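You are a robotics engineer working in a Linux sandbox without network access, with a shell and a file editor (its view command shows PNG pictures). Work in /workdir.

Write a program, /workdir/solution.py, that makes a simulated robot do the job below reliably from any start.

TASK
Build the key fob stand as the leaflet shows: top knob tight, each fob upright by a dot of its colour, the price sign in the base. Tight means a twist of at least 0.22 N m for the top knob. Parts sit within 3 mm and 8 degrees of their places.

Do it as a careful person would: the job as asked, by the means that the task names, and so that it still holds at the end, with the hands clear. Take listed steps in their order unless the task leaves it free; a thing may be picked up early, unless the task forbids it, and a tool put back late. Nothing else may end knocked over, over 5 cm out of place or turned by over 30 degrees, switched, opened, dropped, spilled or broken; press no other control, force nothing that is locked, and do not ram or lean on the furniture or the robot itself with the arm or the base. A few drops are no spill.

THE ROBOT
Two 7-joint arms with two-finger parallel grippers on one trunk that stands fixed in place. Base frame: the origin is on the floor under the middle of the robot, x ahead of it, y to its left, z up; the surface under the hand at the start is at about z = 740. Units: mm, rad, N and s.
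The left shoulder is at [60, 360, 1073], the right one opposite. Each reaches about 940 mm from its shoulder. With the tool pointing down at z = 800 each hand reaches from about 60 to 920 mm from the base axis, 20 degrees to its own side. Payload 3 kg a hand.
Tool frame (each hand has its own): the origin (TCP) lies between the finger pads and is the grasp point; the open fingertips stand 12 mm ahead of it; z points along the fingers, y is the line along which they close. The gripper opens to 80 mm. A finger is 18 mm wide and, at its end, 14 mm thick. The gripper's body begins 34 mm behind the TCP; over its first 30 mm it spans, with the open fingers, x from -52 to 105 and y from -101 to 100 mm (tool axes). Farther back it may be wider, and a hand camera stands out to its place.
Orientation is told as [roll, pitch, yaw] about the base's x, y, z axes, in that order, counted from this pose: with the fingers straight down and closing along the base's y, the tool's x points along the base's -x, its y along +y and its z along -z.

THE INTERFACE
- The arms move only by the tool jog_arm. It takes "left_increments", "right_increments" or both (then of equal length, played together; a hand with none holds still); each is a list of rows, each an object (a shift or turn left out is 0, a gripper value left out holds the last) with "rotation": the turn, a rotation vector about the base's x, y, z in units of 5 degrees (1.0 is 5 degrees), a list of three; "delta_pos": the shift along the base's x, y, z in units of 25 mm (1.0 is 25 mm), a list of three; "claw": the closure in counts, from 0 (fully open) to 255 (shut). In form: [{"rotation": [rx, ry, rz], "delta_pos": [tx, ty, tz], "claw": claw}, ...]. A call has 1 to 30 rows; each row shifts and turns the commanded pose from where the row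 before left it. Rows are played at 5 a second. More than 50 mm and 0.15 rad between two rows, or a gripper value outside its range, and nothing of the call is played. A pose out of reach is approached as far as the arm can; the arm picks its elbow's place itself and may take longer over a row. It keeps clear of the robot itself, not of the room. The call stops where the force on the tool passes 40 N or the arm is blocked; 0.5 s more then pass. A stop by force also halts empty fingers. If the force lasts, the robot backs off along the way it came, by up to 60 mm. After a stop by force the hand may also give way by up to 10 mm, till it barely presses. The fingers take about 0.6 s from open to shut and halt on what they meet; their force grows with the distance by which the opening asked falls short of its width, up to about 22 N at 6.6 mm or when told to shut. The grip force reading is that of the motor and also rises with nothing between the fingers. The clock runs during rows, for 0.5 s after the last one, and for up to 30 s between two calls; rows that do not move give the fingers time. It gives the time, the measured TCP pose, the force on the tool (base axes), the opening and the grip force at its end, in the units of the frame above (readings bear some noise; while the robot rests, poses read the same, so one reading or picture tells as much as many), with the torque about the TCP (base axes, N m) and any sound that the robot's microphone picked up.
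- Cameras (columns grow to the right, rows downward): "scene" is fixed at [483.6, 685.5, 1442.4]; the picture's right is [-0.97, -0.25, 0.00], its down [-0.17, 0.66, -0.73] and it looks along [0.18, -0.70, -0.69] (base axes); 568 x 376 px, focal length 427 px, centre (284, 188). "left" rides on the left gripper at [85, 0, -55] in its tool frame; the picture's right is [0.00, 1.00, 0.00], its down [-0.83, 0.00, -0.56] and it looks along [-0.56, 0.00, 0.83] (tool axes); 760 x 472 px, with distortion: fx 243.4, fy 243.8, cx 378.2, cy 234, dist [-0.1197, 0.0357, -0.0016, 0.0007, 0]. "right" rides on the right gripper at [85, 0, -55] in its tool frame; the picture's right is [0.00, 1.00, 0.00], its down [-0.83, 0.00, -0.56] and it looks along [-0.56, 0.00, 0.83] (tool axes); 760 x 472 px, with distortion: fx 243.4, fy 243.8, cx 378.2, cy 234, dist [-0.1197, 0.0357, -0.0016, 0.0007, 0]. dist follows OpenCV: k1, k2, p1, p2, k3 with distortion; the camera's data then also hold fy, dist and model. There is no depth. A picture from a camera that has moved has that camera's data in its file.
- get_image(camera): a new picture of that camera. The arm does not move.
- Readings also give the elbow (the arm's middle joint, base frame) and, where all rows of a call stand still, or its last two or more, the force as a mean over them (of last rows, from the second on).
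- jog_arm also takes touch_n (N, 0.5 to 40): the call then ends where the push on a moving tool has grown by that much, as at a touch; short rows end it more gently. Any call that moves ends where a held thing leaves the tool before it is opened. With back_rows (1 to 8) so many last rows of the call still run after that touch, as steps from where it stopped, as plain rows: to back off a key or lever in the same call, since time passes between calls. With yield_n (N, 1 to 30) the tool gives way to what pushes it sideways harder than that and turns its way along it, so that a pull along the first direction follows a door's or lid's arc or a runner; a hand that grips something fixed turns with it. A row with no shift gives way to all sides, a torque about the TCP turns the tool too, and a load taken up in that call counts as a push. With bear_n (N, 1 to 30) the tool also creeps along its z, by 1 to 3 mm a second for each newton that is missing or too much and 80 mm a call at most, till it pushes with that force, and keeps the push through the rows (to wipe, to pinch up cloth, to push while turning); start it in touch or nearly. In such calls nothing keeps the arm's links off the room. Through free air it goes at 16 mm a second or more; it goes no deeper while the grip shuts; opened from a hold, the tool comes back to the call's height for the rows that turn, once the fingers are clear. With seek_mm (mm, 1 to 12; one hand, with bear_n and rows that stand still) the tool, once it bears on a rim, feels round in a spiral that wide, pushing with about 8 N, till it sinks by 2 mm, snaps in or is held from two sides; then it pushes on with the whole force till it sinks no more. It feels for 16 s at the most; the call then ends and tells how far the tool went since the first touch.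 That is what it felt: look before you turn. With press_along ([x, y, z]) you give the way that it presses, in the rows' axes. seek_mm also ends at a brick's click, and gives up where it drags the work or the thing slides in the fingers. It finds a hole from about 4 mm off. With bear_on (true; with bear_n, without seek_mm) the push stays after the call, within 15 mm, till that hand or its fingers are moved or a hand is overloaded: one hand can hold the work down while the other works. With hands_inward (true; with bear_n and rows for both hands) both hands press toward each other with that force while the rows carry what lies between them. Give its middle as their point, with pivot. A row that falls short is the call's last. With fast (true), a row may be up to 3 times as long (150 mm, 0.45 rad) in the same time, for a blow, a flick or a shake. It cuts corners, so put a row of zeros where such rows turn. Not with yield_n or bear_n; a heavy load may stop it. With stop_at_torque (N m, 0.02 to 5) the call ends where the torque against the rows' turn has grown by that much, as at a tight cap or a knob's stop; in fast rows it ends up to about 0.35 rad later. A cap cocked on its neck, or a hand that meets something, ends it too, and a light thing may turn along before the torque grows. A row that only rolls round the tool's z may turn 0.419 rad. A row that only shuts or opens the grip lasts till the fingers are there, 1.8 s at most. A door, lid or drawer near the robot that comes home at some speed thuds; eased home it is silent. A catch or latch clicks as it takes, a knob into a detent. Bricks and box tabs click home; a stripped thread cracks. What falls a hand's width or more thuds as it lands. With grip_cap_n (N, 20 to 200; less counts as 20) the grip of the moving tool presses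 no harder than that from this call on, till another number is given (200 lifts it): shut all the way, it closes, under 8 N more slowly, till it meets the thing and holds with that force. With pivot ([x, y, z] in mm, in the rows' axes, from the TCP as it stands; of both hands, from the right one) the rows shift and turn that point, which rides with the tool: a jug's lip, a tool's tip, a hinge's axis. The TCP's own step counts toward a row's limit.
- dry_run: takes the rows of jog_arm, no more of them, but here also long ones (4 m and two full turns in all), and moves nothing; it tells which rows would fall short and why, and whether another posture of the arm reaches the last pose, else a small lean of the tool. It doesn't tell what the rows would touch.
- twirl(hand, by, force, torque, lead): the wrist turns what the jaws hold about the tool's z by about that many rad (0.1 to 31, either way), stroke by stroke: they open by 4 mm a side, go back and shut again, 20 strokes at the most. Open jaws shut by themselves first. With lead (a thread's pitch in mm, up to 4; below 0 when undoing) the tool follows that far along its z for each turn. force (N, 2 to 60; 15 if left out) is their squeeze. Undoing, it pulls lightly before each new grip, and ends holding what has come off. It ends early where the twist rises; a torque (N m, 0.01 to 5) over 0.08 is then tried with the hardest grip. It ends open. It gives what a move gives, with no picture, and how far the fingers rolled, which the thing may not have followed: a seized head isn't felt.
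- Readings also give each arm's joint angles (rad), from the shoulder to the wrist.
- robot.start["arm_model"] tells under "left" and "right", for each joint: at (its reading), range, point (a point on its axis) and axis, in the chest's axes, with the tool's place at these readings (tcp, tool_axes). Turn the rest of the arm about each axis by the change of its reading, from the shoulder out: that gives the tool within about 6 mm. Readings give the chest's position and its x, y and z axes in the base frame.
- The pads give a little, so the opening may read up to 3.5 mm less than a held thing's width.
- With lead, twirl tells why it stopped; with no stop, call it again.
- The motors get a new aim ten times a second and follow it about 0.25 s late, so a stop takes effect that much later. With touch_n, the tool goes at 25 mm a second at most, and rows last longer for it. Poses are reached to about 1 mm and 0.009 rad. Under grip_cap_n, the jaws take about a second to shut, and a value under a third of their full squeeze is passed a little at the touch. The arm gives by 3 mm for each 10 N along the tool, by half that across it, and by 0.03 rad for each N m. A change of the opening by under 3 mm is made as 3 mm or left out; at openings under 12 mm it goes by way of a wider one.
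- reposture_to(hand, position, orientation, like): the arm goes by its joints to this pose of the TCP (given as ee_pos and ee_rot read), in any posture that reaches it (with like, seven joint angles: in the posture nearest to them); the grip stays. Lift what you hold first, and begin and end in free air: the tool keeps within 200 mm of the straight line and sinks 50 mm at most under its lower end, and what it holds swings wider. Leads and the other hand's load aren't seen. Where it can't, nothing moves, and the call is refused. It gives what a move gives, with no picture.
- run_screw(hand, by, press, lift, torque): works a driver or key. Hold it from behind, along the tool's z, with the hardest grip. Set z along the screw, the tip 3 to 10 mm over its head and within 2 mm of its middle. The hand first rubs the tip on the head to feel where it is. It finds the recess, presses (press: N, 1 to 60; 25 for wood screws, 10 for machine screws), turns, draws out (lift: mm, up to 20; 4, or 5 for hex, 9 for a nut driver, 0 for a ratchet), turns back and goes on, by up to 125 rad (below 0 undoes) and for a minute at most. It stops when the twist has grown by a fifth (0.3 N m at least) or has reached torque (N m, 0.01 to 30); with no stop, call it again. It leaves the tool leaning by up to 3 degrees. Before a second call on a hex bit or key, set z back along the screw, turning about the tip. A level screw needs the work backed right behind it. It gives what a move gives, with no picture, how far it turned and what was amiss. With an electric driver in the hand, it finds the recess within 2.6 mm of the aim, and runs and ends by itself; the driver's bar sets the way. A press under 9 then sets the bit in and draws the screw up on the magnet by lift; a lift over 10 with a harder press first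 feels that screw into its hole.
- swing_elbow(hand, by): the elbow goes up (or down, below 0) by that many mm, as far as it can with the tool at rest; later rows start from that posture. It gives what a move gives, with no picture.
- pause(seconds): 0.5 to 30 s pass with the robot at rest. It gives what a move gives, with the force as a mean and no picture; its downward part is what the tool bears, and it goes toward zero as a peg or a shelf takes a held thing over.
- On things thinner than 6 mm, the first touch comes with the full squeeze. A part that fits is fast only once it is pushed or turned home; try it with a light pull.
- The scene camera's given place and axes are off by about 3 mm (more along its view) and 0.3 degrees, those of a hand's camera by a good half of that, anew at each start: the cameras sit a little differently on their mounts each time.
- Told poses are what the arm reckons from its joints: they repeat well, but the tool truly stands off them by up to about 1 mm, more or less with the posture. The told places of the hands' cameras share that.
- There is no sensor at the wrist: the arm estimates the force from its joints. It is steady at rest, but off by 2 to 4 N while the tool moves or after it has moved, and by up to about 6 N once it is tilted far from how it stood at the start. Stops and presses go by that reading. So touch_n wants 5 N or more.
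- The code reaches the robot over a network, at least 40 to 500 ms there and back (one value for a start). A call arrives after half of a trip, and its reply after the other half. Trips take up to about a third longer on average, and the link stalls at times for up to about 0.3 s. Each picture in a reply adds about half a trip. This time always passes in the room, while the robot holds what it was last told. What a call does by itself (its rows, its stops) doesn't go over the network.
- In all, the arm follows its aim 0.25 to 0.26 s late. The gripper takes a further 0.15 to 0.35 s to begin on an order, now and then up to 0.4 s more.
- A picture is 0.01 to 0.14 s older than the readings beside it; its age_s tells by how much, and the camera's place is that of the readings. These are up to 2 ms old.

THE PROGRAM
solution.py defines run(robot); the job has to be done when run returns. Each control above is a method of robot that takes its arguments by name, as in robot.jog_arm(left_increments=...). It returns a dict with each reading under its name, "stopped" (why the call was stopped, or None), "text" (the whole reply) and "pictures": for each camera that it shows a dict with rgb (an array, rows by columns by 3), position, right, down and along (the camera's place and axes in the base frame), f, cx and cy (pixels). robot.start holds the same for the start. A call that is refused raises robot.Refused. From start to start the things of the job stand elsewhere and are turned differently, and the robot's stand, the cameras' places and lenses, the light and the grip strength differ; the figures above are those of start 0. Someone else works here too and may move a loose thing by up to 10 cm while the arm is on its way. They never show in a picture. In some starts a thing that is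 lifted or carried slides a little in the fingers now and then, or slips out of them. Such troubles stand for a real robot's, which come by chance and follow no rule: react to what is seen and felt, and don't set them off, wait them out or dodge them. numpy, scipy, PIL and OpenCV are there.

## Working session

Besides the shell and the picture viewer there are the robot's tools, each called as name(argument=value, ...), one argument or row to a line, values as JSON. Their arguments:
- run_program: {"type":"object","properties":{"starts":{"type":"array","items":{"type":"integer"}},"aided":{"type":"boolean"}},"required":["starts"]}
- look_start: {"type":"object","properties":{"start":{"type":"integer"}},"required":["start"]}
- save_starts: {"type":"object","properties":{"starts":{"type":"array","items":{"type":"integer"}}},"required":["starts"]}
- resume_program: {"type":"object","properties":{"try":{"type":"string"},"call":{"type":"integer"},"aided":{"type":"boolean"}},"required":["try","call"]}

Start 0 reads:
t: 0.0
left_ee_pos: [617.6, 133.5, 1069.2]
left_ee_rot: [0.0, 0.0, 0.0]
left_contact_force: [0.0, 0.0, 0.0]
left_wrist_torque: [0.0, 0.0, 0.0]
left_width: 79.9
left_grasp_force: 0.2
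left_joint angles: [0.311, 0.164, 0.08, 1.864, -0.014, 1.114, 0.396]
left_elbow: [184.0, 313.0, 1371.0]
right_ee_pos: [463.6, -257.9, 1008.0]
right_ee_rot: [0.0, 0.0, 0.0]
right_contact_force: [0.0, 0.0, 0.0]
right_wrist_torque: [0.0, 0.0, 0.0]
right_width: 79.9
right_grasp_force: 0.0
right_joint angles: [0.112, -0.316, 0.136, 2.583, 0.056, 0.873, 0.206]
right_elbow: [37.9, -351.0, 1399.0]
chest position: [-0.0, -0.0, 1072.9]
chest axes: [[1.0, 0.0002, 0.0], [-0.0002, 1.0, 0.0], [0.0, 0.0, 1.0]]
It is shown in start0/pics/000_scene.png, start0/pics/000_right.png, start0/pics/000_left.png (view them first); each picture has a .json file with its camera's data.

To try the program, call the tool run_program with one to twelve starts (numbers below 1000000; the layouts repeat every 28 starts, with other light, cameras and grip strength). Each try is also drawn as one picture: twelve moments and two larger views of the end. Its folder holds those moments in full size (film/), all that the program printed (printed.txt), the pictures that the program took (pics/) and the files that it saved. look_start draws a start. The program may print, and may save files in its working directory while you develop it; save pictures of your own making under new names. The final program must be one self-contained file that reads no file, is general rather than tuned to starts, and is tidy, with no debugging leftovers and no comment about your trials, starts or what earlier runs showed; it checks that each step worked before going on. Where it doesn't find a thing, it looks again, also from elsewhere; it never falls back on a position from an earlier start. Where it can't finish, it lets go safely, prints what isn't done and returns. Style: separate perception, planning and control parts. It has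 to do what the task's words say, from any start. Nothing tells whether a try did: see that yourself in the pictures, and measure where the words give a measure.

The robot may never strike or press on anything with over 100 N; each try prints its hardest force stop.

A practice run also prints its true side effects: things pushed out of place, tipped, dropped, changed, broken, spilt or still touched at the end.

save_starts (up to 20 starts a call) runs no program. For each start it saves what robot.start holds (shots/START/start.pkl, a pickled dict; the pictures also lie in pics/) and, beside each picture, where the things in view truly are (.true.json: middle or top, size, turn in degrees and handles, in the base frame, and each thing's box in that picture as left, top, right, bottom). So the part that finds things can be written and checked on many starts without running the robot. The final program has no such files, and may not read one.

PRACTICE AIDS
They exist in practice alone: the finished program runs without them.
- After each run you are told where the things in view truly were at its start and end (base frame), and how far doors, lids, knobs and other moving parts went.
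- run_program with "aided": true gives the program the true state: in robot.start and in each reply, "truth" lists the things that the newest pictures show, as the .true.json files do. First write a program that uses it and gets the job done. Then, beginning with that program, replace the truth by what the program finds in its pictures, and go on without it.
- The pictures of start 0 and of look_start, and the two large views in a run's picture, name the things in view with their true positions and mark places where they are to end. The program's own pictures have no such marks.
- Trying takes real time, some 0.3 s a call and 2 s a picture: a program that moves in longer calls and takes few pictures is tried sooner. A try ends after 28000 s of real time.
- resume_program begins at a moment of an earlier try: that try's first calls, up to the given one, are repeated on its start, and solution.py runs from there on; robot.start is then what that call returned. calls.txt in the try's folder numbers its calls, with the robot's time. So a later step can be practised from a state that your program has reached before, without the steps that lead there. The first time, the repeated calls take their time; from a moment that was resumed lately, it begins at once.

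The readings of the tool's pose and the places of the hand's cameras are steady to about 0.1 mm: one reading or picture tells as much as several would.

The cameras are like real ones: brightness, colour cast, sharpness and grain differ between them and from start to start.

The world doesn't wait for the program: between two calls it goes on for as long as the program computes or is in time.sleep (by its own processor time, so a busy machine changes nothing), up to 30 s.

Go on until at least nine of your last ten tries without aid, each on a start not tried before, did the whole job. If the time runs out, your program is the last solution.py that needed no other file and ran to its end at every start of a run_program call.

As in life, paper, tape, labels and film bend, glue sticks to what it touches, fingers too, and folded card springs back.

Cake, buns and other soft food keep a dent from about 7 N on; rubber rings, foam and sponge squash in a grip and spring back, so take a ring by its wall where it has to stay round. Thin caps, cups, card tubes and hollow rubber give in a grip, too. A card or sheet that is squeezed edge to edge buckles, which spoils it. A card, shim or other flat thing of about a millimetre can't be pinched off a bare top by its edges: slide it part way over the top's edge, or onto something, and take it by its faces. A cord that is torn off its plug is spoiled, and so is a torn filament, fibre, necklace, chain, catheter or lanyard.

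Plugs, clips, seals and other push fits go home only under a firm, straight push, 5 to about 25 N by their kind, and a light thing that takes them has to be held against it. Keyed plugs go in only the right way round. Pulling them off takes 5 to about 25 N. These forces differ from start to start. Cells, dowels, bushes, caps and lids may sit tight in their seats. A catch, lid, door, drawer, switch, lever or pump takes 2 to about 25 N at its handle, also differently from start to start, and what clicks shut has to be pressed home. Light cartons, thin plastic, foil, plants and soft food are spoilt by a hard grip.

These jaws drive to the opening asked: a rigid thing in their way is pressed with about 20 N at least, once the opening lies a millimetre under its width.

```bash
cd /workdir; ls -laR . | head -50; cat start0/pics/*.json; nproc; free -g
```

```text
.:
total 16
drwxr-xr-x  4 agent agent 4096 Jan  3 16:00 .
drwxr-xr-x 22 root  root  4096 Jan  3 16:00 ..
drwxr-xr-x  2 agent agent 4096 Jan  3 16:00 pics
drwxr-xr-x  3 agent agent 4096 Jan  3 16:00 start0

./pics:
total 8
drwxr-xr-x 2 agent agent 4096 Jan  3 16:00 .
drwxr-xr-x 4 agent agent 4096 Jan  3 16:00 ..

./start0:
total 12
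drwxr-xr-x 3 agent agent 4096 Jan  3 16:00 .
drwxr-xr-x 4 agent agent 4096 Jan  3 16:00 ..
drwxr-xr-x 2 agent agent 4096 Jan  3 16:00 pics

./start0/pics:
total 1300
drwxr-xr-x 2 agent agent   4096 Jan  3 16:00 .
drwxr-xr-x 3 agent agent   4096 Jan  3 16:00 ..
-rw-r--r-- 1 agent agent    271 Jan  1  1970 000_left.json
-rw-r--r-- 1 agent agent 518517 Jan  1  1970 000_left.png
-rw-r--r-- 1 agent agent    273 Jan  1  1970 000_right.json
-rw-r--r-- 1 agent agent 438990 Jan  1  1970 000_right.png
-rw-r--r-- 1 agent agent    195 Jan  1  1970 000_scene.json
-rw-r--r-- 1 agent agent 344595 Jan  1  1970 000_scene.png
{"position": [531.9, 134.5, 1123.8], "right": [-0.0, 1.0, -0.0001], "down": [0.8266, 0.0001, 0.5629], "along": [0.5629, -0.0001, -0.8266], "f": 243.4, "cx": 378.2, "cy": 234.0, "fy": 243.8, "dist": [-0.1197, 0.0357, -0.0016, 0.0007, 0], "model": "radial", "age_s": 0.029}{"position": [377.7, -256.9, 1064.1], "right": [-0.0005, 1.0, 0.0005], "down": [0.8266, 0.0002, 0.5627], "along": [0.5627, 0.0007, -0.8266], "f": 243.4, "cx": 378.2, "cy": 234.0, "fy": 243.8, "dist": [-0.1197, 0.0357, -0.0016, 0.0007, 0], "model": "radial", "age_s": 0.032}{"position": [483.6, 685.5, 1442.4], "right": [-0.9671, -0.2546, 0.0], "down": [-0.175, 0.6648, -0.7263], "along": [0.1849, -0.7023, -0.6874], "f": 427.0, "cx": 284.0, "cy": 188.0, "age_s": 0.08}2
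               total        used        free      shared  buff/cache   available
Mem:               3           0           3           0           0           3
Swap:              0           0           0
```

View /workdir/start0/pics/000_scene.png

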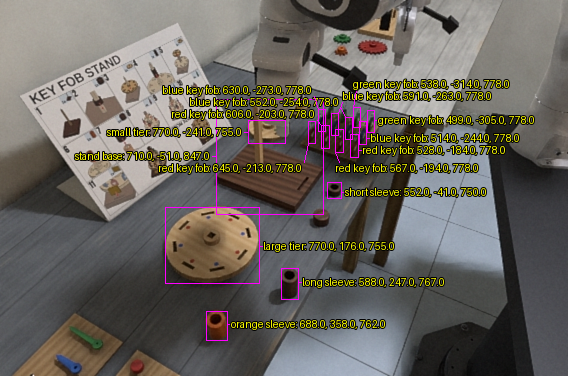

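View /workdir/start0/pics/000_right.png

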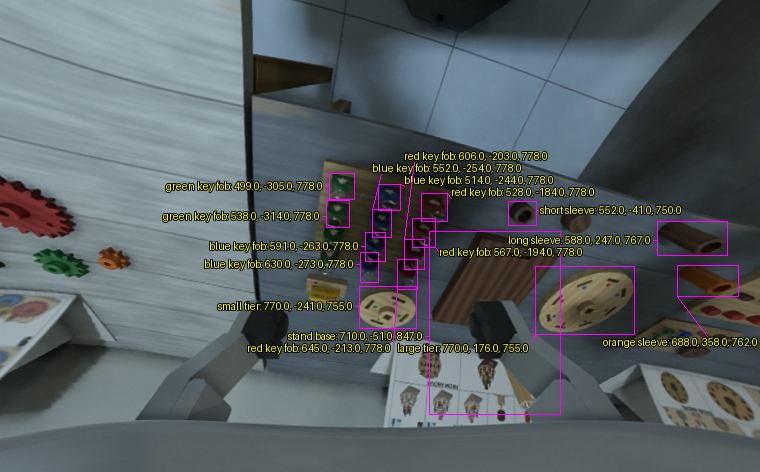

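View /workdir/start0/pics/000_left.png

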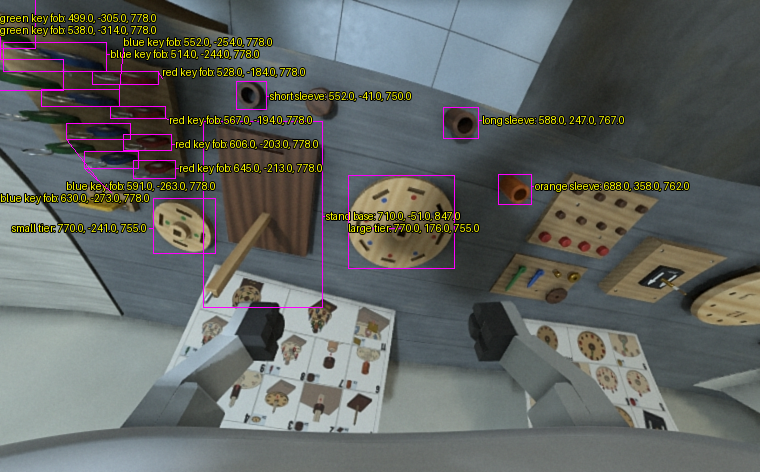

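save_starts(
  starts=[0,1,2,3,4,5,6,7,8,9,10,11,12,13],
)

```text
shots/0: start.pkl, pics/000_scene.true.json, pics/000_right.true.json, pics/000_left.true.json
shots/1: start.pkl, pics/000_scene.true.json, pics/000_right.true.json, pics/000_left.true.json
shots/2: start.pkl, pics/000_scene.true.json, pics/000_right.true.json, pics/000_left.true.json
shots/3: start.pkl, pics/000_scene.true.json, pics/000_right.true.json, pics/000_left.true.json
shots/4: start.pkl, pics/000_scene.true.json, pics/000_right.true.json, pics/000_left.true.json
shots/5: start.pkl, pics/000_scene.true.json, pics/000_right.true.json, pics/000_left.true.json
shots/6: start.pkl, pics/000_scene.true.json, pics/000_right.true.json, pics/000_left.true.json
shots/7: start.pkl, pics/000_scene.true.json, pics/000_right.true.json, pics/000_left.true.json
shots/8: start.pkl, pics/000_scene.true.json, pics/000_right.true.json, pics/000_left.true.json
shots/9: start.pkl, pics/000_scene.true.json, pics/000_right.true.json, pics/000_left.true.json
shots/10: start.pkl, pics/000_scene.true.json, pics/000_right.true.json, pics/000_left.true.json
shots/11: start.pkl, pics/000_scene.true.json, pics/000_right.true.json, pics/000_left.true.json
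shots/12: start.pkl, pics/000_scene.true.json, pics/000_right.true.json, pics/000_left.true.json
shots/13: start.pkl, pics/000_scene.true.json, pics/000_right.true.json, pics/000_left.true.json
```

save_starts(
  starts=[14,15,16,17,18,19,20,21,22,23,24,25,26,27],
)

```text
shots/14: start.pkl, pics/000_scene.true.json, pics/000_right.true.json, pics/000_left.true.json
shots/15: start.pkl, pics/000_scene.true.json, pics/000_right.true.json, pics/000_left.true.json
shots/16: start.pkl, pics/000_scene.true.json, pics/000_right.true.json, pics/000_left.true.json
shots/17: start.pkl, pics/000_scene.true.json, pics/000_right.true.json, pics/000_left.true.json
shots/18: start.pkl, pics/000_scene.true.json, pics/000_right.true.json, pics/000_left.true.json
shots/19: start.pkl, pics/000_scene.true.json, pics/000_right.true.json, pics/000_left.true.json
shots/20: start.pkl, pics/000_scene.true.json, pics/000_right.true.json, pics/000_left.true.json
shots/21: start.pkl, pics/000_scene.true.json, pics/000_right.true.json, pics/000_left.true.json
shots/22: start.pkl, pics/000_scene.true.json, pics/000_right.true.json, pics/000_left.true.json
shots/23: start.pkl, pics/000_scene.true.json, pics/000_right.true.json, pics/000_left.true.json
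shots/24: start.pkl, pics/000_scene.true.json, pics/000_right.true.json, pics/000_left.true.json
shots/25: start.pkl, pics/000_scene.true.json, pics/000_right.true.json, pics/000_left.true.json
shots/26: start.pkl, pics/000_scene.true.json, pics/000_right.true.json, pics/000_left.true.json
shots/27: start.pkl, pics/000_scene.true.json, pics/000_right.true.json, pics/000_left.true.json
```

```bash
cd /workdir; ls -R shots/0; cat shots/0/pics/000_left.true.json; echo; python3 -c "
import pickle
d=pickle.load(open('shots/0/start.pkl','rb'))
for k,v in d.items():
    if k=='pictures':
        for c,p in v.items(): print(c,{a:(b if a!='rgb' else b.shape) for a,b in p.items()})
    else: print(k,v)
"; python3 -c "import cv2,scipy,numpy,sys;print(cv2.__version__,scipy.__version__,numpy.__version__,sys.version)"; pip list 2>/dev/null
```

```text
shots/0:
pics
start.pkl

shots/0/pics:
000_left.json
000_left.png
000_left.true.json
000_right.json
000_right.png
000_right.true.json
000_scene.json
000_scene.png
000_scene.true.json
{"time_s": 0.0, "things": [{"name": "stand base", "centre": [710.0, -51.0, 847.0], "size": [150.0, 210.0, 215.0], "yaw": -104.0, "tilt": 0, "foot_top_z": [740.0, 955.0], "box": [203, 121, 322, 307]}, {"name": "short sleeve", "centre": [552.0, -41.0, 750.0], "size": [32.0, 32.0, 20.0], "yaw": -76.0, "tilt": 0, "foot_top_z": [740.0, 760.0], "box": [236, 81, 266, 109]}, {"name": "long sleeve", "centre": [588.0, 247.0, 767.0], "size": [32.0, 32.0, 54.0], "yaw": -62.0, "tilt": 0, "foot_top_z": [740.0, 794.0], "box": [443, 107, 478, 138]}, {"name": "orange sleeve", "centre": [688.0, 358.0, 762.0], "size": [32.0, 32.0, 44.0], "yaw": -148.0, "tilt": 0, "foot_top_z": [740.0, 784.0], "box": [498, 174, 531, 204]}, {"name": "large tier", "centre": [770.0, 176.0, 755.0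], "size": [190.0, 190.0, 30.0], "yaw": -16.0, "tilt": 0, "foot_top_z": [740.0, 770.0], "box": [348, 175, 454, 268]}, {"name": "small tier", "centre": [770.0, -241.0, 755.0], "size": [112.0, 112.0, 30.0], "yaw": -121.0, "tilt": 0, "foot_top_z": [740.0, 770.0], "box": [153, 198, 215, 253]}, {"name": "red key fob", "centre": [528.0, -184.0, 778.0], "size": [28.0, 7.0, 68.0], "yaw": -104.0, "tilt": 0, "foot_top_z": [744.0, 812.0], "box": [92, 71, 158, 84]}, {"name": "blue key fob", "centre": [514.0, -244.0, 778.0], "size": [28.0, 7.0, 68.0], "yaw": -104.0, "tilt": 0, "foot_top_z": [744.0, 812.0], "box": [3, 42, 106, 71]}, {"name": "red key fob", "centre": [567.0, -194.0, 778.0], "size": [28.0, 7.0, 68.0], "yaw": -104.0, "tilt": 0, "foot_top_z": [744.0, 812.0], "box": [110, 106, 165, 118]}, {"name": "blue key fob", "centre": [552.0, -254.0, 778.0], "size": [28.0, 7.0, 68.0], "yaw": -104.0, "tilt": 0, "foot_top_z": [744.0, 812.0], "box": [41, 89, 119, 106]}, {"name": "red key fob", "centre": [606.0, -203.0, 778.0], "size": [28.0, 7.0, 68.0], "yaw": -104.0, "tilt": 0, "foot_top_z": [744.0, 812.0], "box": [123, 134, 171, 150]}, {"name": "blue key fob", "centre": [591.0, -263.0, 778.0], "size": [28.0, 7.0, 68.0], "yaw": -104.0, "tilt": 0, "foot_top_z": [744.0, 812.0], "box": [66, 123, 130, 139]}, {"name": "red key fob", "centre": [645.0, -213.0, 778.0], "size": [28.0, 7.0, 68.0], "yaw": -104.0, "tilt": 0, "foot_top_z": [744.0, 812.0], "box": [133, 160, 175, 178]}, {"name": "blue key fob", "centre": [630.0, -273.0, 778.0], "size": [28.0, 7.0, 68.0], "yaw": -104.0, "tilt": 0, "foot_top_z": [744.0, 812.0], "box": [84, 151, 138, 168]}, {"name": "green key fob", "centre": [499.0, -305.0, 778.0], "size": [28.0, 7.0, 68.0], "yaw": -104.0, "tilt": 0, "foot_top_z": [744.0, 812.0], "box":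 [-153, -14, 35, 48]}, {"name": "green key fob", "centre": [538.0, -314.0, 778.0], "size": [28.0, 7.0, 68.0], "yaw": -104.0, "tilt": 0, "foot_top_z": [744.0, 812.0], "box": [-66, 59, 63, 90]}]}
stopped None
text t: 0.0
left_ee_pos: [617.6, 133.5, 1069.2]
left_ee_rot: [0.0, 0.0, 0.0]
left_contact_force: [0.0, 0.0, 0.0]
left_wrist_torque: [0.0, 0.0, 0.0]
left_width: 79.9
left_grasp_force: 0.2
left_joint angles: [0.311, 0.164, 0.08, 1.864, -0.014, 1.114, 0.396]
left_elbow: [184.0, 313.0, 1371.0]
right_ee_pos: [463.6, -257.9, 1008.0]
right_ee_rot: [0.0, 0.0, 0.0]
right_contact_force: [0.0, 0.0, 0.0]
right_wrist_torque: [0.0, 0.0, 0.0]
right_width: 79.9
right_grasp_force: 0.0
right_joint angles: [0.112, -0.316, 0.136, 2.583, 0.056, 0.873, 0.206]
right_elbow: [37.9, -351.0, 1399.0]
chest position: [-0.0, -0.0, 1072.9]
chest axes: [[1.0, 0.0002, 0.0], [-0.0002, 1.0, 0.0], [0.0, 0.0, 1.0]]
t 0.0
left_ee_pos [617.6, 133.5, 1069.2]
left_ee_rot [0.0, 0.0, 0.0]
left_contact_force [0.0, 0.0, 0.0]
left_wrist_torque [0.0, 0.0, 0.0]
left_width 79.9
left_grasp_force 0.2
left_joint angles [0.311, 0.164, 0.08, 1.864, -0.014, 1.114, 0.396]
left_elbow [184.0, 313.0, 1371.0]
right_ee_pos [463.6, -257.9, 1008.0]
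right_ee_rot [0.0, 0.0, 0.0]
right_contact_force [0.0, 0.0, 0.0]
right_wrist_torque [0.0, 0.0, 0.0]
right_width 79.9
right_grasp_force 0.0
right_joint angles [0.112, -0.316, 0.136, 2.583, 0.056, 0.873, 0.206]
right_elbow [37.9, -351.0, 1399.0]
chest position [-0.0, -0.0, 1072.9]
chest axes [[1.0, 0.0002, 0.0], [-0.0002, 1.0, 0.0], [0.0, 0.0, 1.0]]
scene {'position': array([ 483.6,  685.5, 1442.4]), 'right': array([-0.9671, -0.2546,  0.    ]), 'down': array([-0.175 ,  0.6648, -0.7263]), 'along': array([ 0.1849, -0.7023, -0.6874]), 'f': 427.0, 'cx': 284.0, 'cy': 188.0, 'age_s': 0.08, 'rgb': (376, 568, 3)}
right {'position': array([ 377.7, -256.9, 1064.1]), 'right': array([-5.e-04,  1.e+00,  5.e-04]), 'down': array([8.266e-01, 2.000e-04, 5.627e-01]), 'along': array([ 5.627e-01,  7.000e-04, -8.266e-01]), 'f': 243.4, 'cx': 378.2, 'cy': 234.0, 'fy': 243.8, 'dist': array([-0.1197,  0.0357, -0.0016,  0.0007,  0.    ]), 'model': 'radial', 'age_s': 0.032, 'rgb': (472, 760, 3)}
left {'position': array([ 531.9,  134.5, 1123.8]), 'right': array([-0.e+00,  1.e+00, -1.e-04]), 'down': array([8.266e-01, 1.000e-04, 5.629e-01]), 'along': array([ 5.629e-01, -1.000e-04, -8.266e-01]), 'f': 243.4, 'cx': 378.2, 'cy': 234.0, 'fy': 243.8, 'dist': array([-0.1197,  0.0357, -0.0016,  0.0007,  0.    ]), 'model': 'radial', 'age_s': 0.029, 'rgb': (472, 760, 3)}
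arm_model {'left': {'at': [0.31049, 0.16354, 0.08011, 1.86471, -0.01466, 1.11335, 0.39584], 'range': [[-2.86234, 2.86234], [-1.72788, 1.72788], [-2.86234, 2.86234], [0.10472, 3.03687], [-2.86234, 2.86234], [-0.57596, 3.12414], [-3.64774, 2.07694]], 'point': [[60.0, 360.0, 0.0], [60.0, 360.0, 0.0], [109.0, 344.3, 311.8], [184.2, 313.2, 298.4], [536.2, 167.4, 203.1], [536.2, 167.4, 203.1], [617.5, 133.4, 96.2]], 'axis': [[0.0, 0.0, -1.0], [0.3056, 0.9522, 0.0], [-0.1549, 0.0497, -0.9867], [0.3797, 0.925, -0.013], [-0.8281, 0.3461, 0.441], [0.3857, 0.9226, 0.0002], [-0.0008, 0.0002, 1.0]], 'slides': [False, False, False, False, False, False, False], 'tcp': [617.6, 133.4, -3.8], 'tool_axes': [[-1.0, 0.0001, -0.0008], [0.0001, 1.0, -0.0002], [0.0008, -0.0002, -1.0]]}, 'right': {'at': [0.11188, -0.3159, 0.13579, 2.58291, 0.05533, 0.87197, 0.20508], 'range': [[-2.86234, 2.86234], [-1.72788, 1.72788], [-2.86234, 2.86234], [0.10472, 3.03687], [-2.86234, 2.86234], [-0.57596, 3.12414], [-3.64774, 2.07694]], 'point': [[60.0, -360.0, 0.0], [60.0, -360.0, 0.0], [-37.6, -371.0, 300.4], [38.4, -351.2, 325.8], [377.2, -275.9, 142.0], [377.2, -275.9, 142.0], [463.5, -257.9, 35.1]], 'axis': [[0.0, 0.0, 1.0], [-0.1117, 0.9937, 0.0], [-0.3088, -0.0347, 0.9505], [-0.2384, 0.9702, -0.042], [0.7499, 0.1564, -0.6428], [-0.204, 0.979, 0.0003], [0.0006, 0.0005, -1.0]], 'slides': [False, False, False, False, False, False, False], 'tcp': [463.5, -257.8, -64.9], 'tool_axes': [[-1.0, -0.0003, -0.0006], [-0.0003, 1.0, 0.0005], [0.0006, 0.0005, -1.0]]}}
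4.12.0 1.16.1 2.3.5 3.13.15 (main, Aug  5 2026, 12:25:43) [GCC 15.3.0]
```

```bash
cd /workdir; mkdir -p tmp; python3 -c "
import cv2,numpy as np
for c in ['scene','left','right']:
    im=cv2.imread(f'shots/0/pics/000_{c}.png')
    cv2.imwrite(f'tmp/{c}.png',cv2.resize(im,None,fx=2.5,fy=2.5,interpolation=cv2.INTER_CUBIC))
"; python3 - <<'E'
import json,glob
for s in range(28):
    seen={}
    for c in ['scene','left','right']:
        for t in json.load(open(f'/workdir/shots/{s}/pics/000_{c}.true.json'))['things']:
            seen[(t['name'],tuple(t['centre']))]=t
    print('---',s, 'nfob',sum('fob' in k[0] for k in seen))
    for k,t in sorted(seen.items()):
        if 'fob' in k[0] and s>1: continue
        print('  ',t['name'],t['centre'],t['size'],t['yaw'],{a:b for a,b in t.items() if a not in('name','centre','size','yaw','box','tilt','foot_top_z')})
E
```

```text
--- 0 nfob 10
   blue key fob [514.0, -244.0, 778.0] [28.0, 7.0, 68.0] -104.0 {}
   blue key fob [552.0, -254.0, 778.0] [28.0, 7.0, 68.0] -104.0 {}
   blue key fob [591.0, -263.0, 778.0] [28.0, 7.0, 68.0] -104.0 {}
   blue key fob [630.0, -273.0, 778.0] [28.0, 7.0, 68.0] -104.0 {}
   green key fob [499.0, -305.0, 778.0] [28.0, 7.0, 68.0] -104.0 {}
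   green key fob [538.0, -314.0, 778.0] [28.0, 7.0, 68.0] -104.0 {}
   large tier [770.0, 176.0, 755.0] [190.0, 190.0, 30.0] -16.0 {}
   long sleeve [588.0, 247.0, 767.0] [32.0, 32.0, 54.0] -62.0 {}
   orange sleeve [688.0, 358.0, 762.0] [32.0, 32.0, 44.0] -148.0 {}
   red key fob [528.0, -184.0, 778.0] [28.0, 7.0, 68.0] -104.0 {}
   red key fob [567.0, -194.0, 778.0] [28.0, 7.0, 68.0] -104.0 {}
   red key fob [606.0, -203.0, 778.0] [28.0, 7.0, 68.0] -104.0 {}
   red key fob [645.0, -213.0, 778.0] [28.0, 7.0, 68.0] -104.0 {}
   short sleeve [552.0, -41.0, 750.0] [32.0, 32.0, 20.0] -76.0 {}
   small tier [770.0, -241.0, 755.0] [112.0, 112.0, 30.0] -121.0 {}
   stand base [710.0, -51.0, 847.0] [150.0, 210.0, 215.0] -104.0 {}
--- 1 nfob 10
   blue key fob [573.0, -212.0, 778.0] [28.0, 7.0, 68.0] -82.0 {}
   blue key fob [612.0, -206.0, 778.0] [28.0, 7.0, 68.0] -82.0 {}
   blue key fob [652.0, -200.0, 778.0] [28.0, 7.0, 68.0] -82.0 {}
   blue key fob [692.0, -195.0, 778.0] [28.0, 7.0, 68.0] -82.0 {}
   green key fob [581.0, -273.0, 778.0] [28.0, 7.0, 68.0] -82.0 {}
   green key fob [621.0, -267.0, 778.0] [28.0, 7.0, 68.0] -82.0 {}
   large tier [734.0, 283.0, 755.0] [190.0, 190.0, 30.0] 105.0 {}
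   long sleeve [507.0, 262.0, 767.0] [32.0, 32.0, 54.0] -116.0 {}
   orange sleeve [574.0, 364.0, 762.0] [32.0, 32.0, 44.0] 0.0 {}
   red key fob [564.0, -150.0, 778.0] [28.0, 7.0, 68.0] -82.0 {}
   red key fob [604.0, -145.0, 778.0] [28.0, 7.0, 68.0] -82.0 {}
   red key fob [643.0, -139.0, 778.0] [28.0, 7.0, 68.0] -82.0 {}
   red key fob [683.0, -133.0, 778.0] [28.0, 7.0, 68.0] -82.0 {}
   short sleeve [518.0, 119.0, 750.0] [32.0, 32.0, 20.0] -52.0 {}
   small tier [776.0, -113.0, 755.0] [112.0, 112.0, 30.0] -68.0 {}
   stand base [718.0, 57.0, 847.0] [150.0, 210.0, 215.0] -85.0 {}
--- 2 nfob 10
   large tier [846.0, 415.0, 755.0] [190.0, 190.0, 30.0] -121.0 {}
   long sleeve [665.0, 433.0, 767.0] [32.0, 32.0, 54.0] -40.0 {}
   orange sleeve [536.0, 102.0, 762.0] [32.0, 32.0, 44.0] 149.0 {}
   short sleeve [623.0, 316.0, 750.0] [32.0, 32.0, 20.0] -36.0 {}
   small tier [786.0, -87.0, 755.0] [112.0, 112.0, 30.0] -89.0 {}
   stand base [709.0, 96.0, 847.0] [150.0, 210.0, 215.0] -101.0 {}
--- 3 nfob 10
   large tier [696.0, 99.0, 755.0] [190.0, 190.0, 30.0] -19.0 {}
   long sleeve [508.0, -76.0, 767.0] [32.0, 32.0, 54.0] -50.0 {}
   orange sleeve [548.0, 163.0, 762.0] [32.0, 32.0, 44.0] -111.0 {}
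   short sleeve [698.0, 306.0, 750.0] [32.0, 32.0, 20.0] 176.0 {}
   small tier [776.0, -295.0, 755.0] [112.0, 112.0, 30.0] -94.0 {}
   stand base [674.0, -111.0, 847.0] [150.0, 210.0, 215.0] -93.0 {}
--- 4 nfob 10
   large tier [785.0, 428.0, 755.0] [190.0, 190.0, 30.0] 78.0 {}
   long sleeve [622.0, 316.0, 767.0] [32.0, 32.0, 54.0] 110.0 {}
   orange sleeve [563.0, 71.0, 762.0] [32.0, 32.0, 44.0] 125.0 {}
   short sleeve [607.0, 387.0, 750.0] [32.0, 32.0, 20.0] 144.0 {}
   small tier [838.0, -64.0, 755.0] [112.0, 112.0, 30.0] -163.0 {}
   stand base [745.0, 139.0, 847.0] [150.0, 210.0, 215.0] -125.0 {}
--- 5 nfob 10
   large tier [906.0, 130.0, 755.0] [190.0, 190.0, 30.0] -170.0 {}
   long sleeve [807.0, 309.0, 767.0] [32.0, 32.0, 54.0] -42.0 {}
   orange sleeve [655.0, -121.0, 762.0] [32.0, 32.0, 44.0] -128.0 {}
   short sleeve [683.0, -11.0, 750.0] [32.0, 32.0, 20.0] -109.0 {}
   small tier [877.0, -255.0, 755.0] [112.0, 112.0, 30.0] -172.0 {}
   stand base [816.0, -79.0, 847.0] [150.0, 210.0, 215.0] -101.0 {}
--- 6 nfob 10
   large tier [763.0, 379.0, 755.0] [190.0, 190.0, 30.0] -87.0 {}
   long sleeve [914.0, 144.0, 767.0] [32.0, 32.0, 54.0] 80.0 {}
   orange sleeve [584.0, 25.0, 762.0] [32.0, 32.0, 44.0] 164.0 {}
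   short sleeve [657.0, 229.0, 750.0] [32.0, 32.0, 20.0] -155.0 {}
   small tier [842.0, -92.0, 755.0] [112.0, 112.0, 30.0] -167.0 {}
   stand base [759.0, 83.0, 847.0] [150.0, 210.0, 215.0] -97.0 {}
--- 7 nfob 10
   large tier [656.0, 476.0, 755.0] [190.0, 190.0, 30.0] -106.0 {}
   long sleeve [506.0, 318.0, 767.0] [32.0, 32.0, 54.0] -113.0 {}
   orange sleeve [430.0, 385.0, 762.0] [32.0, 32.0, 44.0] -177.0 {}
   short sleeve [527.0, 73.0, 750.0] [32.0, 32.0, 20.0] 137.0 {}
   small tier [843.0, 7.0, 755.0] [112.0, 112.0, 30.0] -6.0 {}
   stand base [677.0, 181.0, 847.0] [150.0, 210.0, 215.0] -64.0 {}
--- 8 nfob 10
   large tier [846.0, 207.0, 755.0] [190.0, 190.0, 30.0] 82.0 {}
   long sleeve [618.0, 67.0, 767.0] [32.0, 32.0, 54.0] -37.0 {}
   orange sleeve [677.0, 170.0, 762.0] [32.0, 32.0, 44.0] -14.0 {}
   short sleeve [593.0, -47.0, 750.0] [32.0, 32.0, 20.0] 86.0 {}
   small tier [894.0, -218.0, 755.0] [112.0, 112.0, 30.0] 10.0 {}
   stand base [767.0, -10.0, 847.0] [150.0, 210.0, 215.0] -93.0 {}
--- 9 nfob 10
   large tier [827.0, 234.0, 755.0] [190.0, 190.0, 30.0] -35.0 {}
   long sleeve [854.0, 60.0, 767.0] [32.0, 32.0, 54.0] -64.0 {}
   orange sleeve [615.0, 240.0, 762.0] [32.0, 32.0, 44.0] -22.0 {}
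   short sleeve [575.0, 98.0, 750.0] [32.0, 32.0, 20.0] -51.0 {}
   small tier [762.0, -245.0, 755.0] [112.0, 112.0, 30.0] -8.0 {}
   stand base [726.0, -56.0, 847.0] [150.0, 210.0, 215.0] -100.0 {}
--- 10 nfob 10
   large tier [826.0, 340.0, 755.0] [190.0, 190.0, 30.0] 122.0 {}
   long sleeve [675.0, -64.0, 767.0] [32.0, 32.0, 54.0] -6.0 {}
   orange sleeve [680.0, 78.0, 762.0] [32.0, 32.0, 44.0] -28.0 {}
   short sleeve [647.0, 448.0, 750.0] [32.0, 32.0, 20.0] -8.0 {}
   small tier [910.0, -126.0, 755.0] [112.0, 112.0, 30.0] -76.0 {}
   stand base [859.0, 67.0, 847.0] [150.0, 210.0, 215.0] -107.0 {}
--- 11 nfob 10
   large tier [850.0, 268.0, 755.0] [190.0, 190.0, 30.0] 72.0 {}
   long sleeve [542.0, 197.0, 767.0] [32.0, 32.0, 54.0] 139.0 {}
   orange sleeve [577.0, 335.0, 762.0] [32.0, 32.0, 44.0] -133.0 {}
   short sleeve [550.0, 107.0, 750.0] [32.0, 32.0, 20.0] 2.0 {}
   small tier [776.0, -199.0, 755.0] [112.0, 112.0, 30.0] -175.0 {}
   stand base [738.0, 17.0, 847.0] [150.0, 210.0, 215.0] 130.0 {}
--- 12 nfob 10
   large tier [718.0, 159.0, 755.0] [190.0, 190.0, 30.0] 164.0 {}
   long sleeve [536.0, 156.0, 767.0] [32.0, 32.0, 54.0] 151.0 {}
   orange sleeve [529.0, 70.0, 762.0] [32.0, 32.0, 44.0] -125.0 {}
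   short sleeve [635.0, -2.0, 750.0] [32.0, 32.0, 20.0] 63.0 {}
   small tier [699.0, -318.0, 755.0] [112.0, 112.0, 30.0] -111.0 {}
   stand base [646.0, -130.0, 847.0] [150.0, 210.0, 215.0] -108.0 {}
--- 13 nfob 10
   large tier [734.0, 426.0, 755.0] [190.0, 190.0, 30.0] -122.0 {}
   long sleeve [536.0, 242.0, 767.0] [32.0, 32.0, 54.0] 36.0 {}
   orange sleeve [565.0, 3.0, 762.0] [32.0, 32.0, 44.0] -139.0 {}
   short sleeve [538.0, 440.0, 750.0] [32.0, 32.0, 20.0] 177.0 {}
   small tier [845.0, -50.0, 755.0] [112.0, 112.0, 30.0] -81.0 {}
   stand base [730.0, 114.0, 847.0] [150.0, 210.0, 215.0] -90.0 {}
--- 14 nfob 10
   large tier [687.0, 574.0, 755.0] [190.0, 190.0, 30.0] -103.0 {}
   long sleeve [497.0, 405.0, 767.0] [32.0, 32.0, 54.0] -42.0 {}
   orange sleeve [482.0, 561.0, 762.0] [32.0, 32.0, 44.0] -94.0 {}
   short sleeve [545.0, 147.0, 750.0] [32.0, 32.0, 20.0] -157.0 {}
   small tier [803.0, 145.0, 755.0] [112.0, 112.0, 30.0] 136.0 {}
   stand base [687.0, 302.0, 847.0] [150.0, 210.0, 215.0] -75.0 {}
--- 15 nfob 10
   large tier [729.0, 429.0, 755.0] [190.0, 190.0, 30.0] 160.0 {}
   long sleeve [543.0, 352.0, 767.0] [32.0, 32.0, 54.0] 96.0 {}
   orange sleeve [808.0, 249.0, 762.0] [32.0, 32.0, 44.0] -84.0 {}
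   short sleeve [564.0, 134.0, 750.0] [32.0, 32.0, 20.0] -26.0 {}
   small tier [915.0, -172.0, 755.0] [112.0, 112.0, 30.0] 161.0 {}
   stand base [735.0, 83.0, 847.0] [150.0, 210.0, 215.0] 32.0 {}
--- 16 nfob 10
   large tier [771.0, 523.0, 755.0] [190.0, 190.0, 30.0] -142.0 {}
   long sleeve [563.0, 239.0, 767.0] [32.0, 32.0, 54.0] 143.0 {}
   orange sleeve [500.0, 555.0, 762.0] [32.0, 32.0, 44.0] 150.0 {}
   short sleeve [547.0, 489.0, 750.0] [32.0, 32.0, 20.0] 99.0 {}
   small tier [816.0, 64.0, 755.0] [112.0, 112.0, 30.0] 3.0 {}
   stand base [724.0, 226.0, 847.0] [150.0, 210.0, 215.0] -85.0 {}
--- 17 nfob 10
   large tier [773.0, 289.0, 755.0] [190.0, 190.0, 30.0] -23.0 {}
   long sleeve [570.0, 108.0, 767.0] [32.0, 32.0, 54.0] -160.0 {}
   orange sleeve [616.0, 268.0, 762.0] [32.0, 32.0, 44.0] -90.0 {}
   short sleeve [548.0, -36.0, 750.0] [32.0, 32.0, 20.0] 165.0 {}
   small tier [837.0, -181.0, 755.0] [112.0, 112.0, 30.0] 97.0 {}
   stand base [737.0, 7.0, 847.0] [150.0, 210.0, 215.0] 109.0 {}
--- 18 nfob 10
   large tier [807.0, 425.0, 755.0] [190.0, 190.0, 30.0] -60.0 {}
   long sleeve [603.0, 52.0, 767.0] [32.0, 32.0, 54.0] -55.0 {}
   orange sleeve [852.0, 249.0, 762.0] [32.0, 32.0, 44.0] 157.0 {}
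   short sleeve [593.0, 161.0, 750.0] [32.0, 32.0, 20.0] 170.0 {}
   small tier [856.0, -76.0, 755.0] [112.0, 112.0, 30.0] -84.0 {}
   stand base [778.0, 102.0, 847.0] [150.0, 210.0, 215.0] -88.0 {}
--- 19 nfob 10
   large tier [798.0, 200.0, 755.0] [190.0, 190.0, 30.0] 99.0 {}
   long sleeve [603.0, 133.0, 767.0] [32.0, 32.0, 54.0] -50.0 {}
   orange sleeve [591.0, 209.0, 762.0] [32.0, 32.0, 44.0] 178.0 {}
   short sleeve [600.0, -184.0, 750.0] [32.0, 32.0, 20.0] -147.0 {}
   small tier [761.0, -454.0, 755.0] [112.0, 112.0, 30.0] 56.0 {}
   stand base [639.0, -68.0, 847.0] [150.0, 210.0, 215.0] -106.0 {}
--- 20 nfob 10
   large tier [810.0, 239.0, 755.0] [190.0, 190.0, 30.0] 178.0 {}
   long sleeve [730.0, -127.0, 767.0] [32.0, 32.0, 54.0] 153.0 {}
   orange sleeve [643.0, 173.0, 762.0] [32.0, 32.0, 44.0] -126.0 {}
   short sleeve [633.0, -124.0, 750.0] [32.0, 32.0, 20.0] 98.0 {}
   small tier [843.0, -168.0, 755.0] [112.0, 112.0, 30.0] 77.0 {}
   stand base [700.0, 8.0, 847.0] [150.0, 210.0, 215.0] -84.0 {}
--- 21 nfob 10
   large tier [909.0, 209.0, 755.0] [190.0, 190.0, 30.0] -31.0 {}
   long sleeve [724.0, 86.0, 767.0] [32.0, 32.0, 54.0] 41.0 {}
   orange sleeve [879.0, 16.0, 762.0] [32.0, 32.0, 44.0] 51.0 {}
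   short sleeve [639.0, -4.0, 750.0] [32.0, 32.0, 20.0] 144.0 {}
   small tier [865.0, -258.0, 755.0] [112.0, 112.0, 30.0] -100.0 {}
   stand base [791.0, -99.0, 847.0] [150.0, 210.0, 215.0] -96.0 {}
--- 22 nfob 10
   large tier [625.0, 486.0, 755.0] [190.0, 190.0, 30.0] -65.0 {}
   long sleeve [532.0, 117.0, 767.0] [32.0, 32.0, 54.0] -107.0 {}
   orange sleeve [821.0, 214.0, 762.0] [32.0, 32.0, 44.0] -22.0 {}
   short sleeve [571.0, 296.0, 750.0] [32.0, 32.0, 20.0] -155.0 {}
   small tier [792.0, 80.0, 755.0] [112.0, 112.0, 30.0] 101.0 {}
   stand base [669.0, 203.0, 847.0] [150.0, 210.0, 215.0] -77.0 {}
--- 23 nfob 10
   large tier [817.0, 232.0, 755.0] [190.0, 190.0, 30.0] 8.0 {}
   long sleeve [513.0, 163.0, 767.0] [32.0, 32.0, 54.0] -58.0 {}
   orange sleeve [625.0, 214.0, 762.0] [32.0, 32.0, 44.0] 21.0 {}
   short sleeve [631.0, 306.0, 750.0] [32.0, 32.0, 20.0] 103.0 {}
   small tier [756.0, -256.0, 755.0] [112.0, 112.0, 30.0] 163.0 {}
   stand base [660.0, 15.0, 847.0] [150.0, 210.0, 215.0] -111.0 {}
--- 24 nfob 10
   large tier [791.0, 461.0, 755.0] [190.0, 190.0, 30.0] -62.0 {}
   long sleeve [828.0, 301.0, 767.0] [32.0, 32.0, 54.0] -92.0 {}
   orange sleeve [612.0, 228.0, 762.0] [32.0, 32.0, 44.0] 55.0 {}
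   short sleeve [625.0, 301.0, 750.0] [32.0, 32.0, 20.0] -37.0 {}
   small tier [875.0, 33.0, 755.0] [112.0, 112.0, 30.0] -76.0 {}
   stand base [777.0, 188.0, 847.0] [150.0, 210.0, 215.0] -87.0 {}
--- 25 nfob 10
   large tier [765.0, 480.0, 755.0] [190.0, 190.0, 30.0] 76.0 {}
   long sleeve [481.0, 492.0, 767.0] [32.0, 32.0, 54.0] -134.0 {}
   orange sleeve [543.0, 253.0, 762.0] [32.0, 32.0, 44.0] -167.0 {}
   short sleeve [591.0, 75.0, 750.0] [32.0, 32.0, 20.0] 131.0 {}
   small tier [793.0, 11.0, 755.0] [112.0, 112.0, 30.0] -46.0 {}
   stand base [712.0, 230.0, 847.0] [150.0, 210.0, 215.0] -85.0 {}
--- 26 nfob 10
   large tier [882.0, 98.0, 755.0] [190.0, 190.0, 30.0] 75.0 {}
   long sleeve [612.0, -207.0, 767.0] [32.0, 32.0, 54.0] 72.0 {}
   orange sleeve [716.0, 71.0, 762.0] [32.0, 32.0, 44.0] 57.0 {}
   short sleeve [625.0, -117.0, 750.0] [32.0, 32.0, 20.0] 84.0 {}
   small tier [806.0, -350.0, 755.0] [112.0, 112.0, 30.0] -80.0 {}
   stand base [783.0, -149.0, 847.0] [150.0, 210.0, 215.0] -107.0 {}
--- 27 nfob 10
   large tier [802.0, 217.0, 755.0] [190.0, 190.0, 30.0] -67.0 {}
   long sleeve [581.0, -181.0, 767.0] [32.0, 32.0, 54.0] -87.0 {}
   orange sleeve [604.0, 133.0, 762.0] [32.0, 32.0, 44.0] 128.0 {}
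   short sleeve [598.0, 263.0, 750.0] [32.0, 32.0, 20.0] 107.0 {}
   small tier [759.0, -264.0, 755.0] [112.0, 112.0, 30.0] -113.0 {}
   stand base [690.0, -60.0, 847.0] [150.0, 210.0, 215.0] -82.0 {}
```

View /workdir/tmp/scene.png

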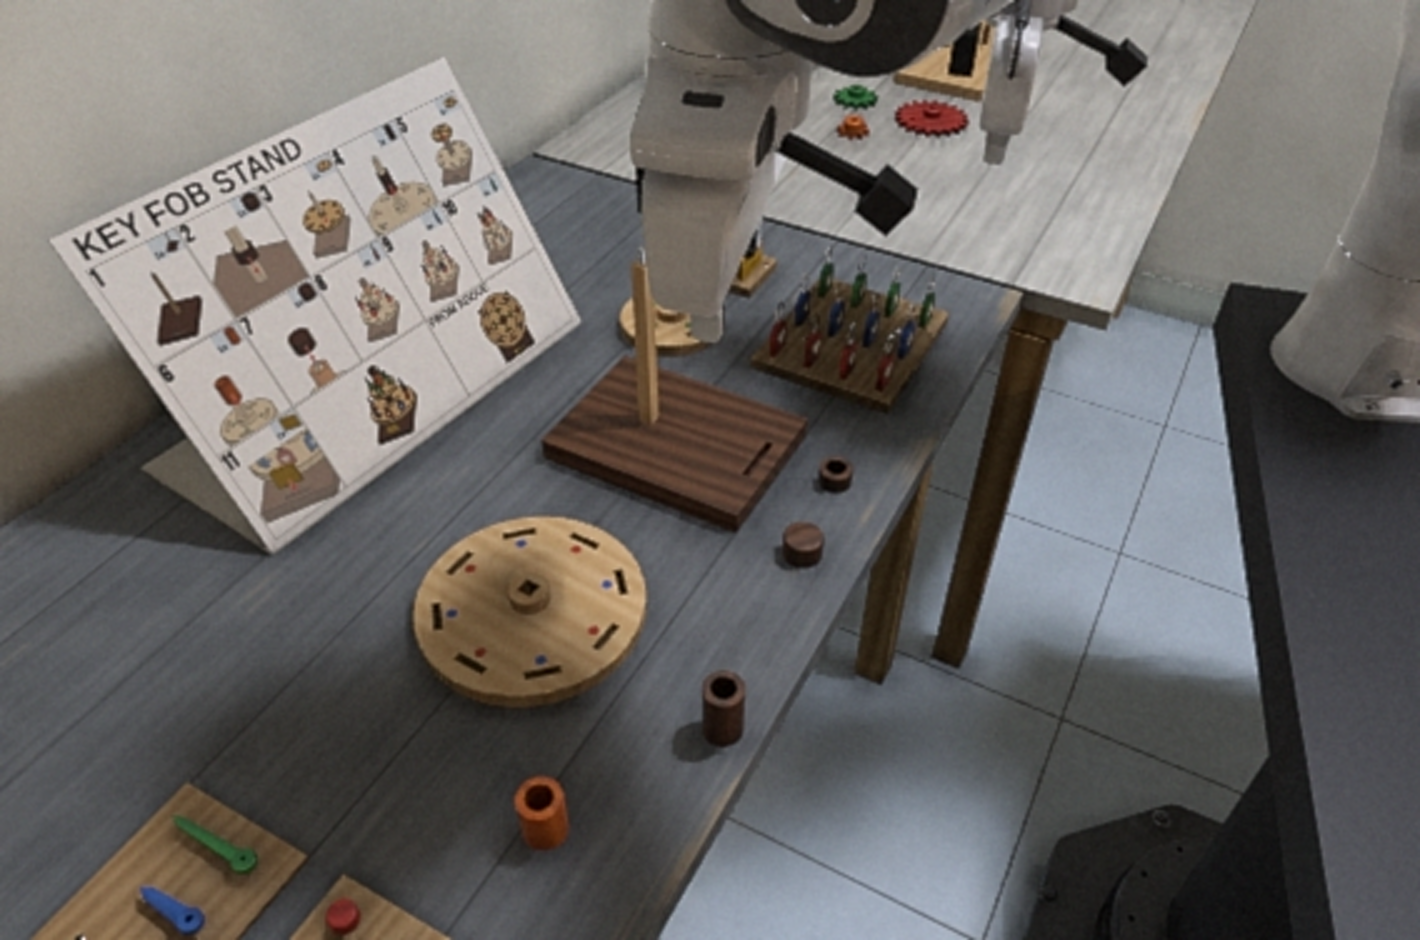

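View /workdir/tmp/left.png

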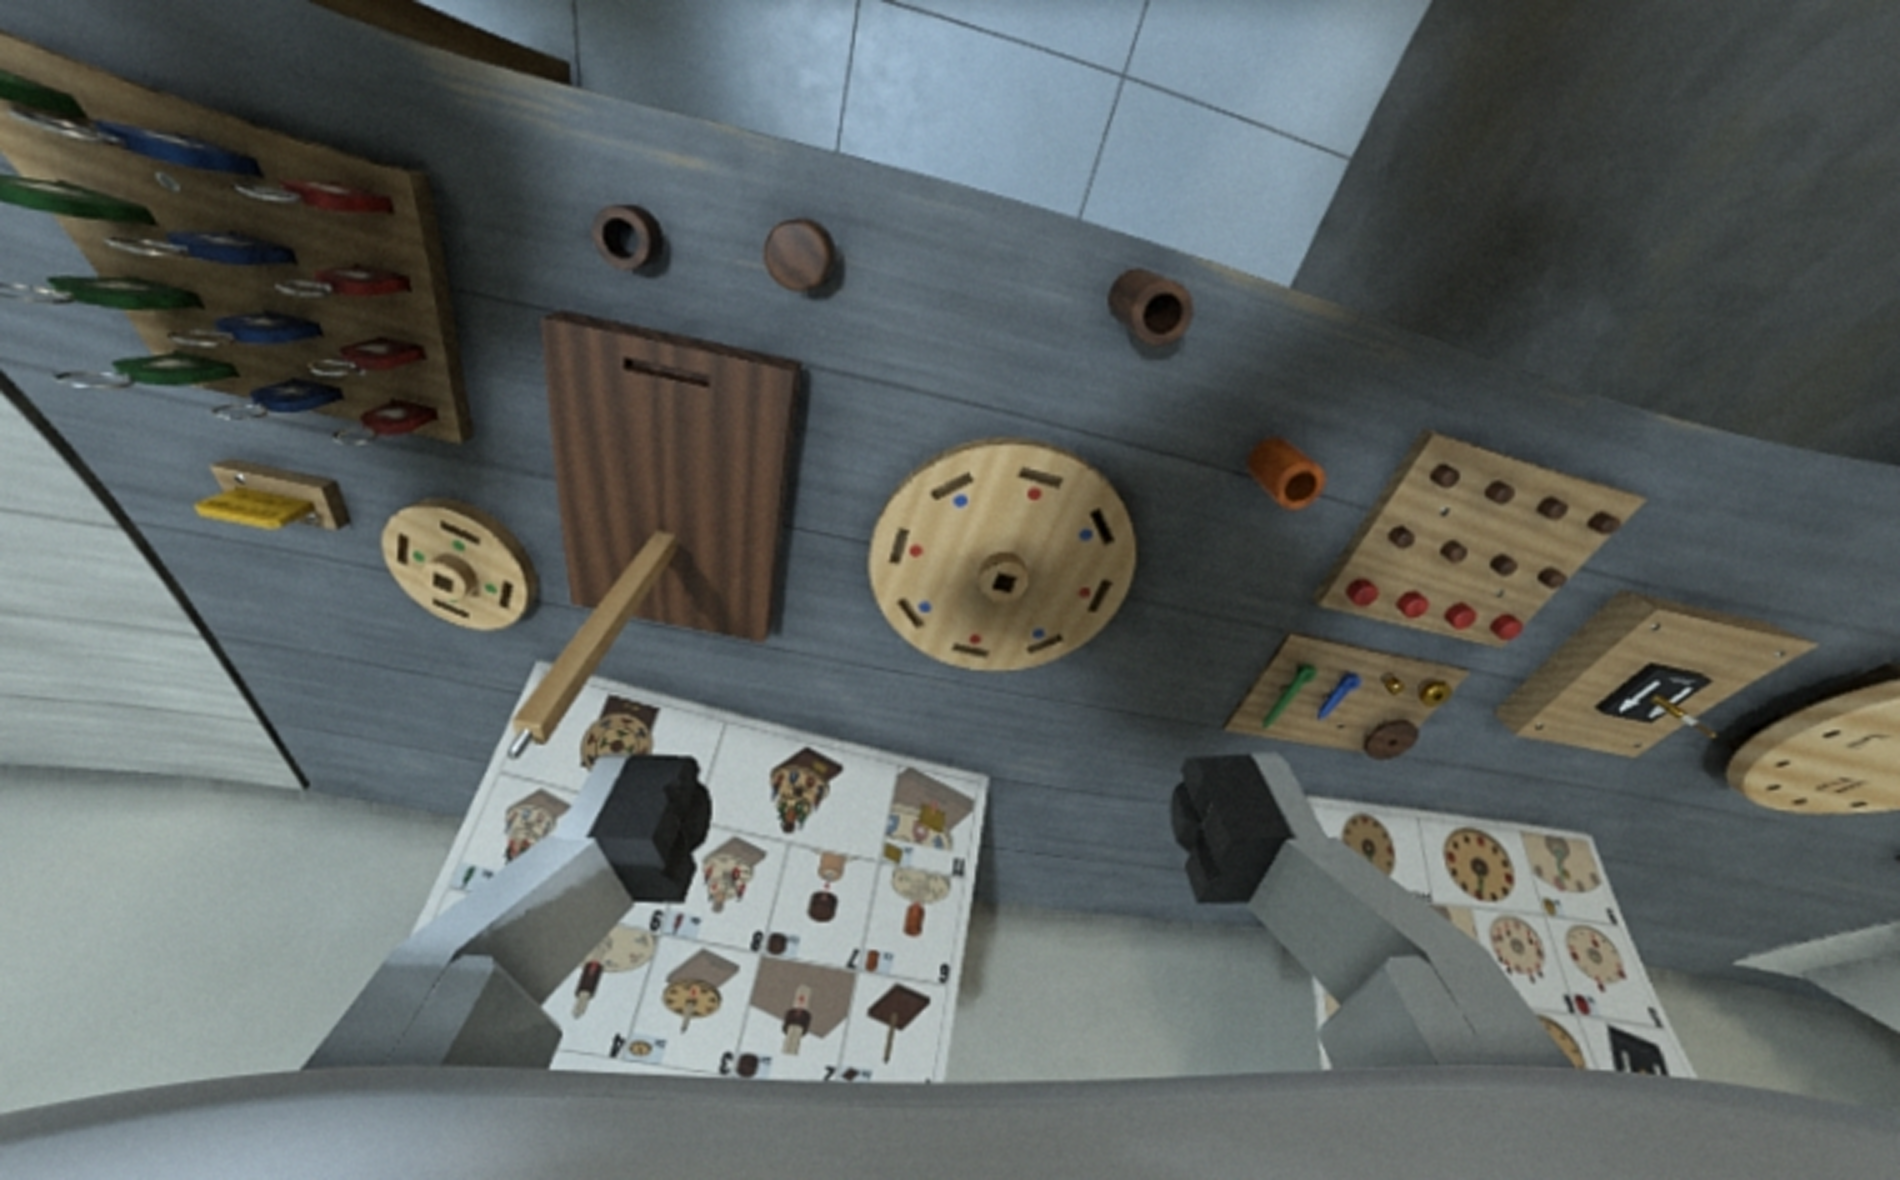

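```bash
cd /workdir; python3 -c "
import cv2,numpy as np
for k in range(3):
    ims=[]
    for s in range(k*9+1,k*9+10):
        im=cv2.imread(f'shots/{s}/pics/000_scene.png'); cv2.putText(im,str(s),(5,25),0,0.8,(0,255,255),2); ims.append(im)
    cv2.imwrite(f'tmp/m{k}.png',np.vstack([np.hstack(ims[i*3:i*3+3]) for i in range(3)]))
"
```

```text
(no output)
```

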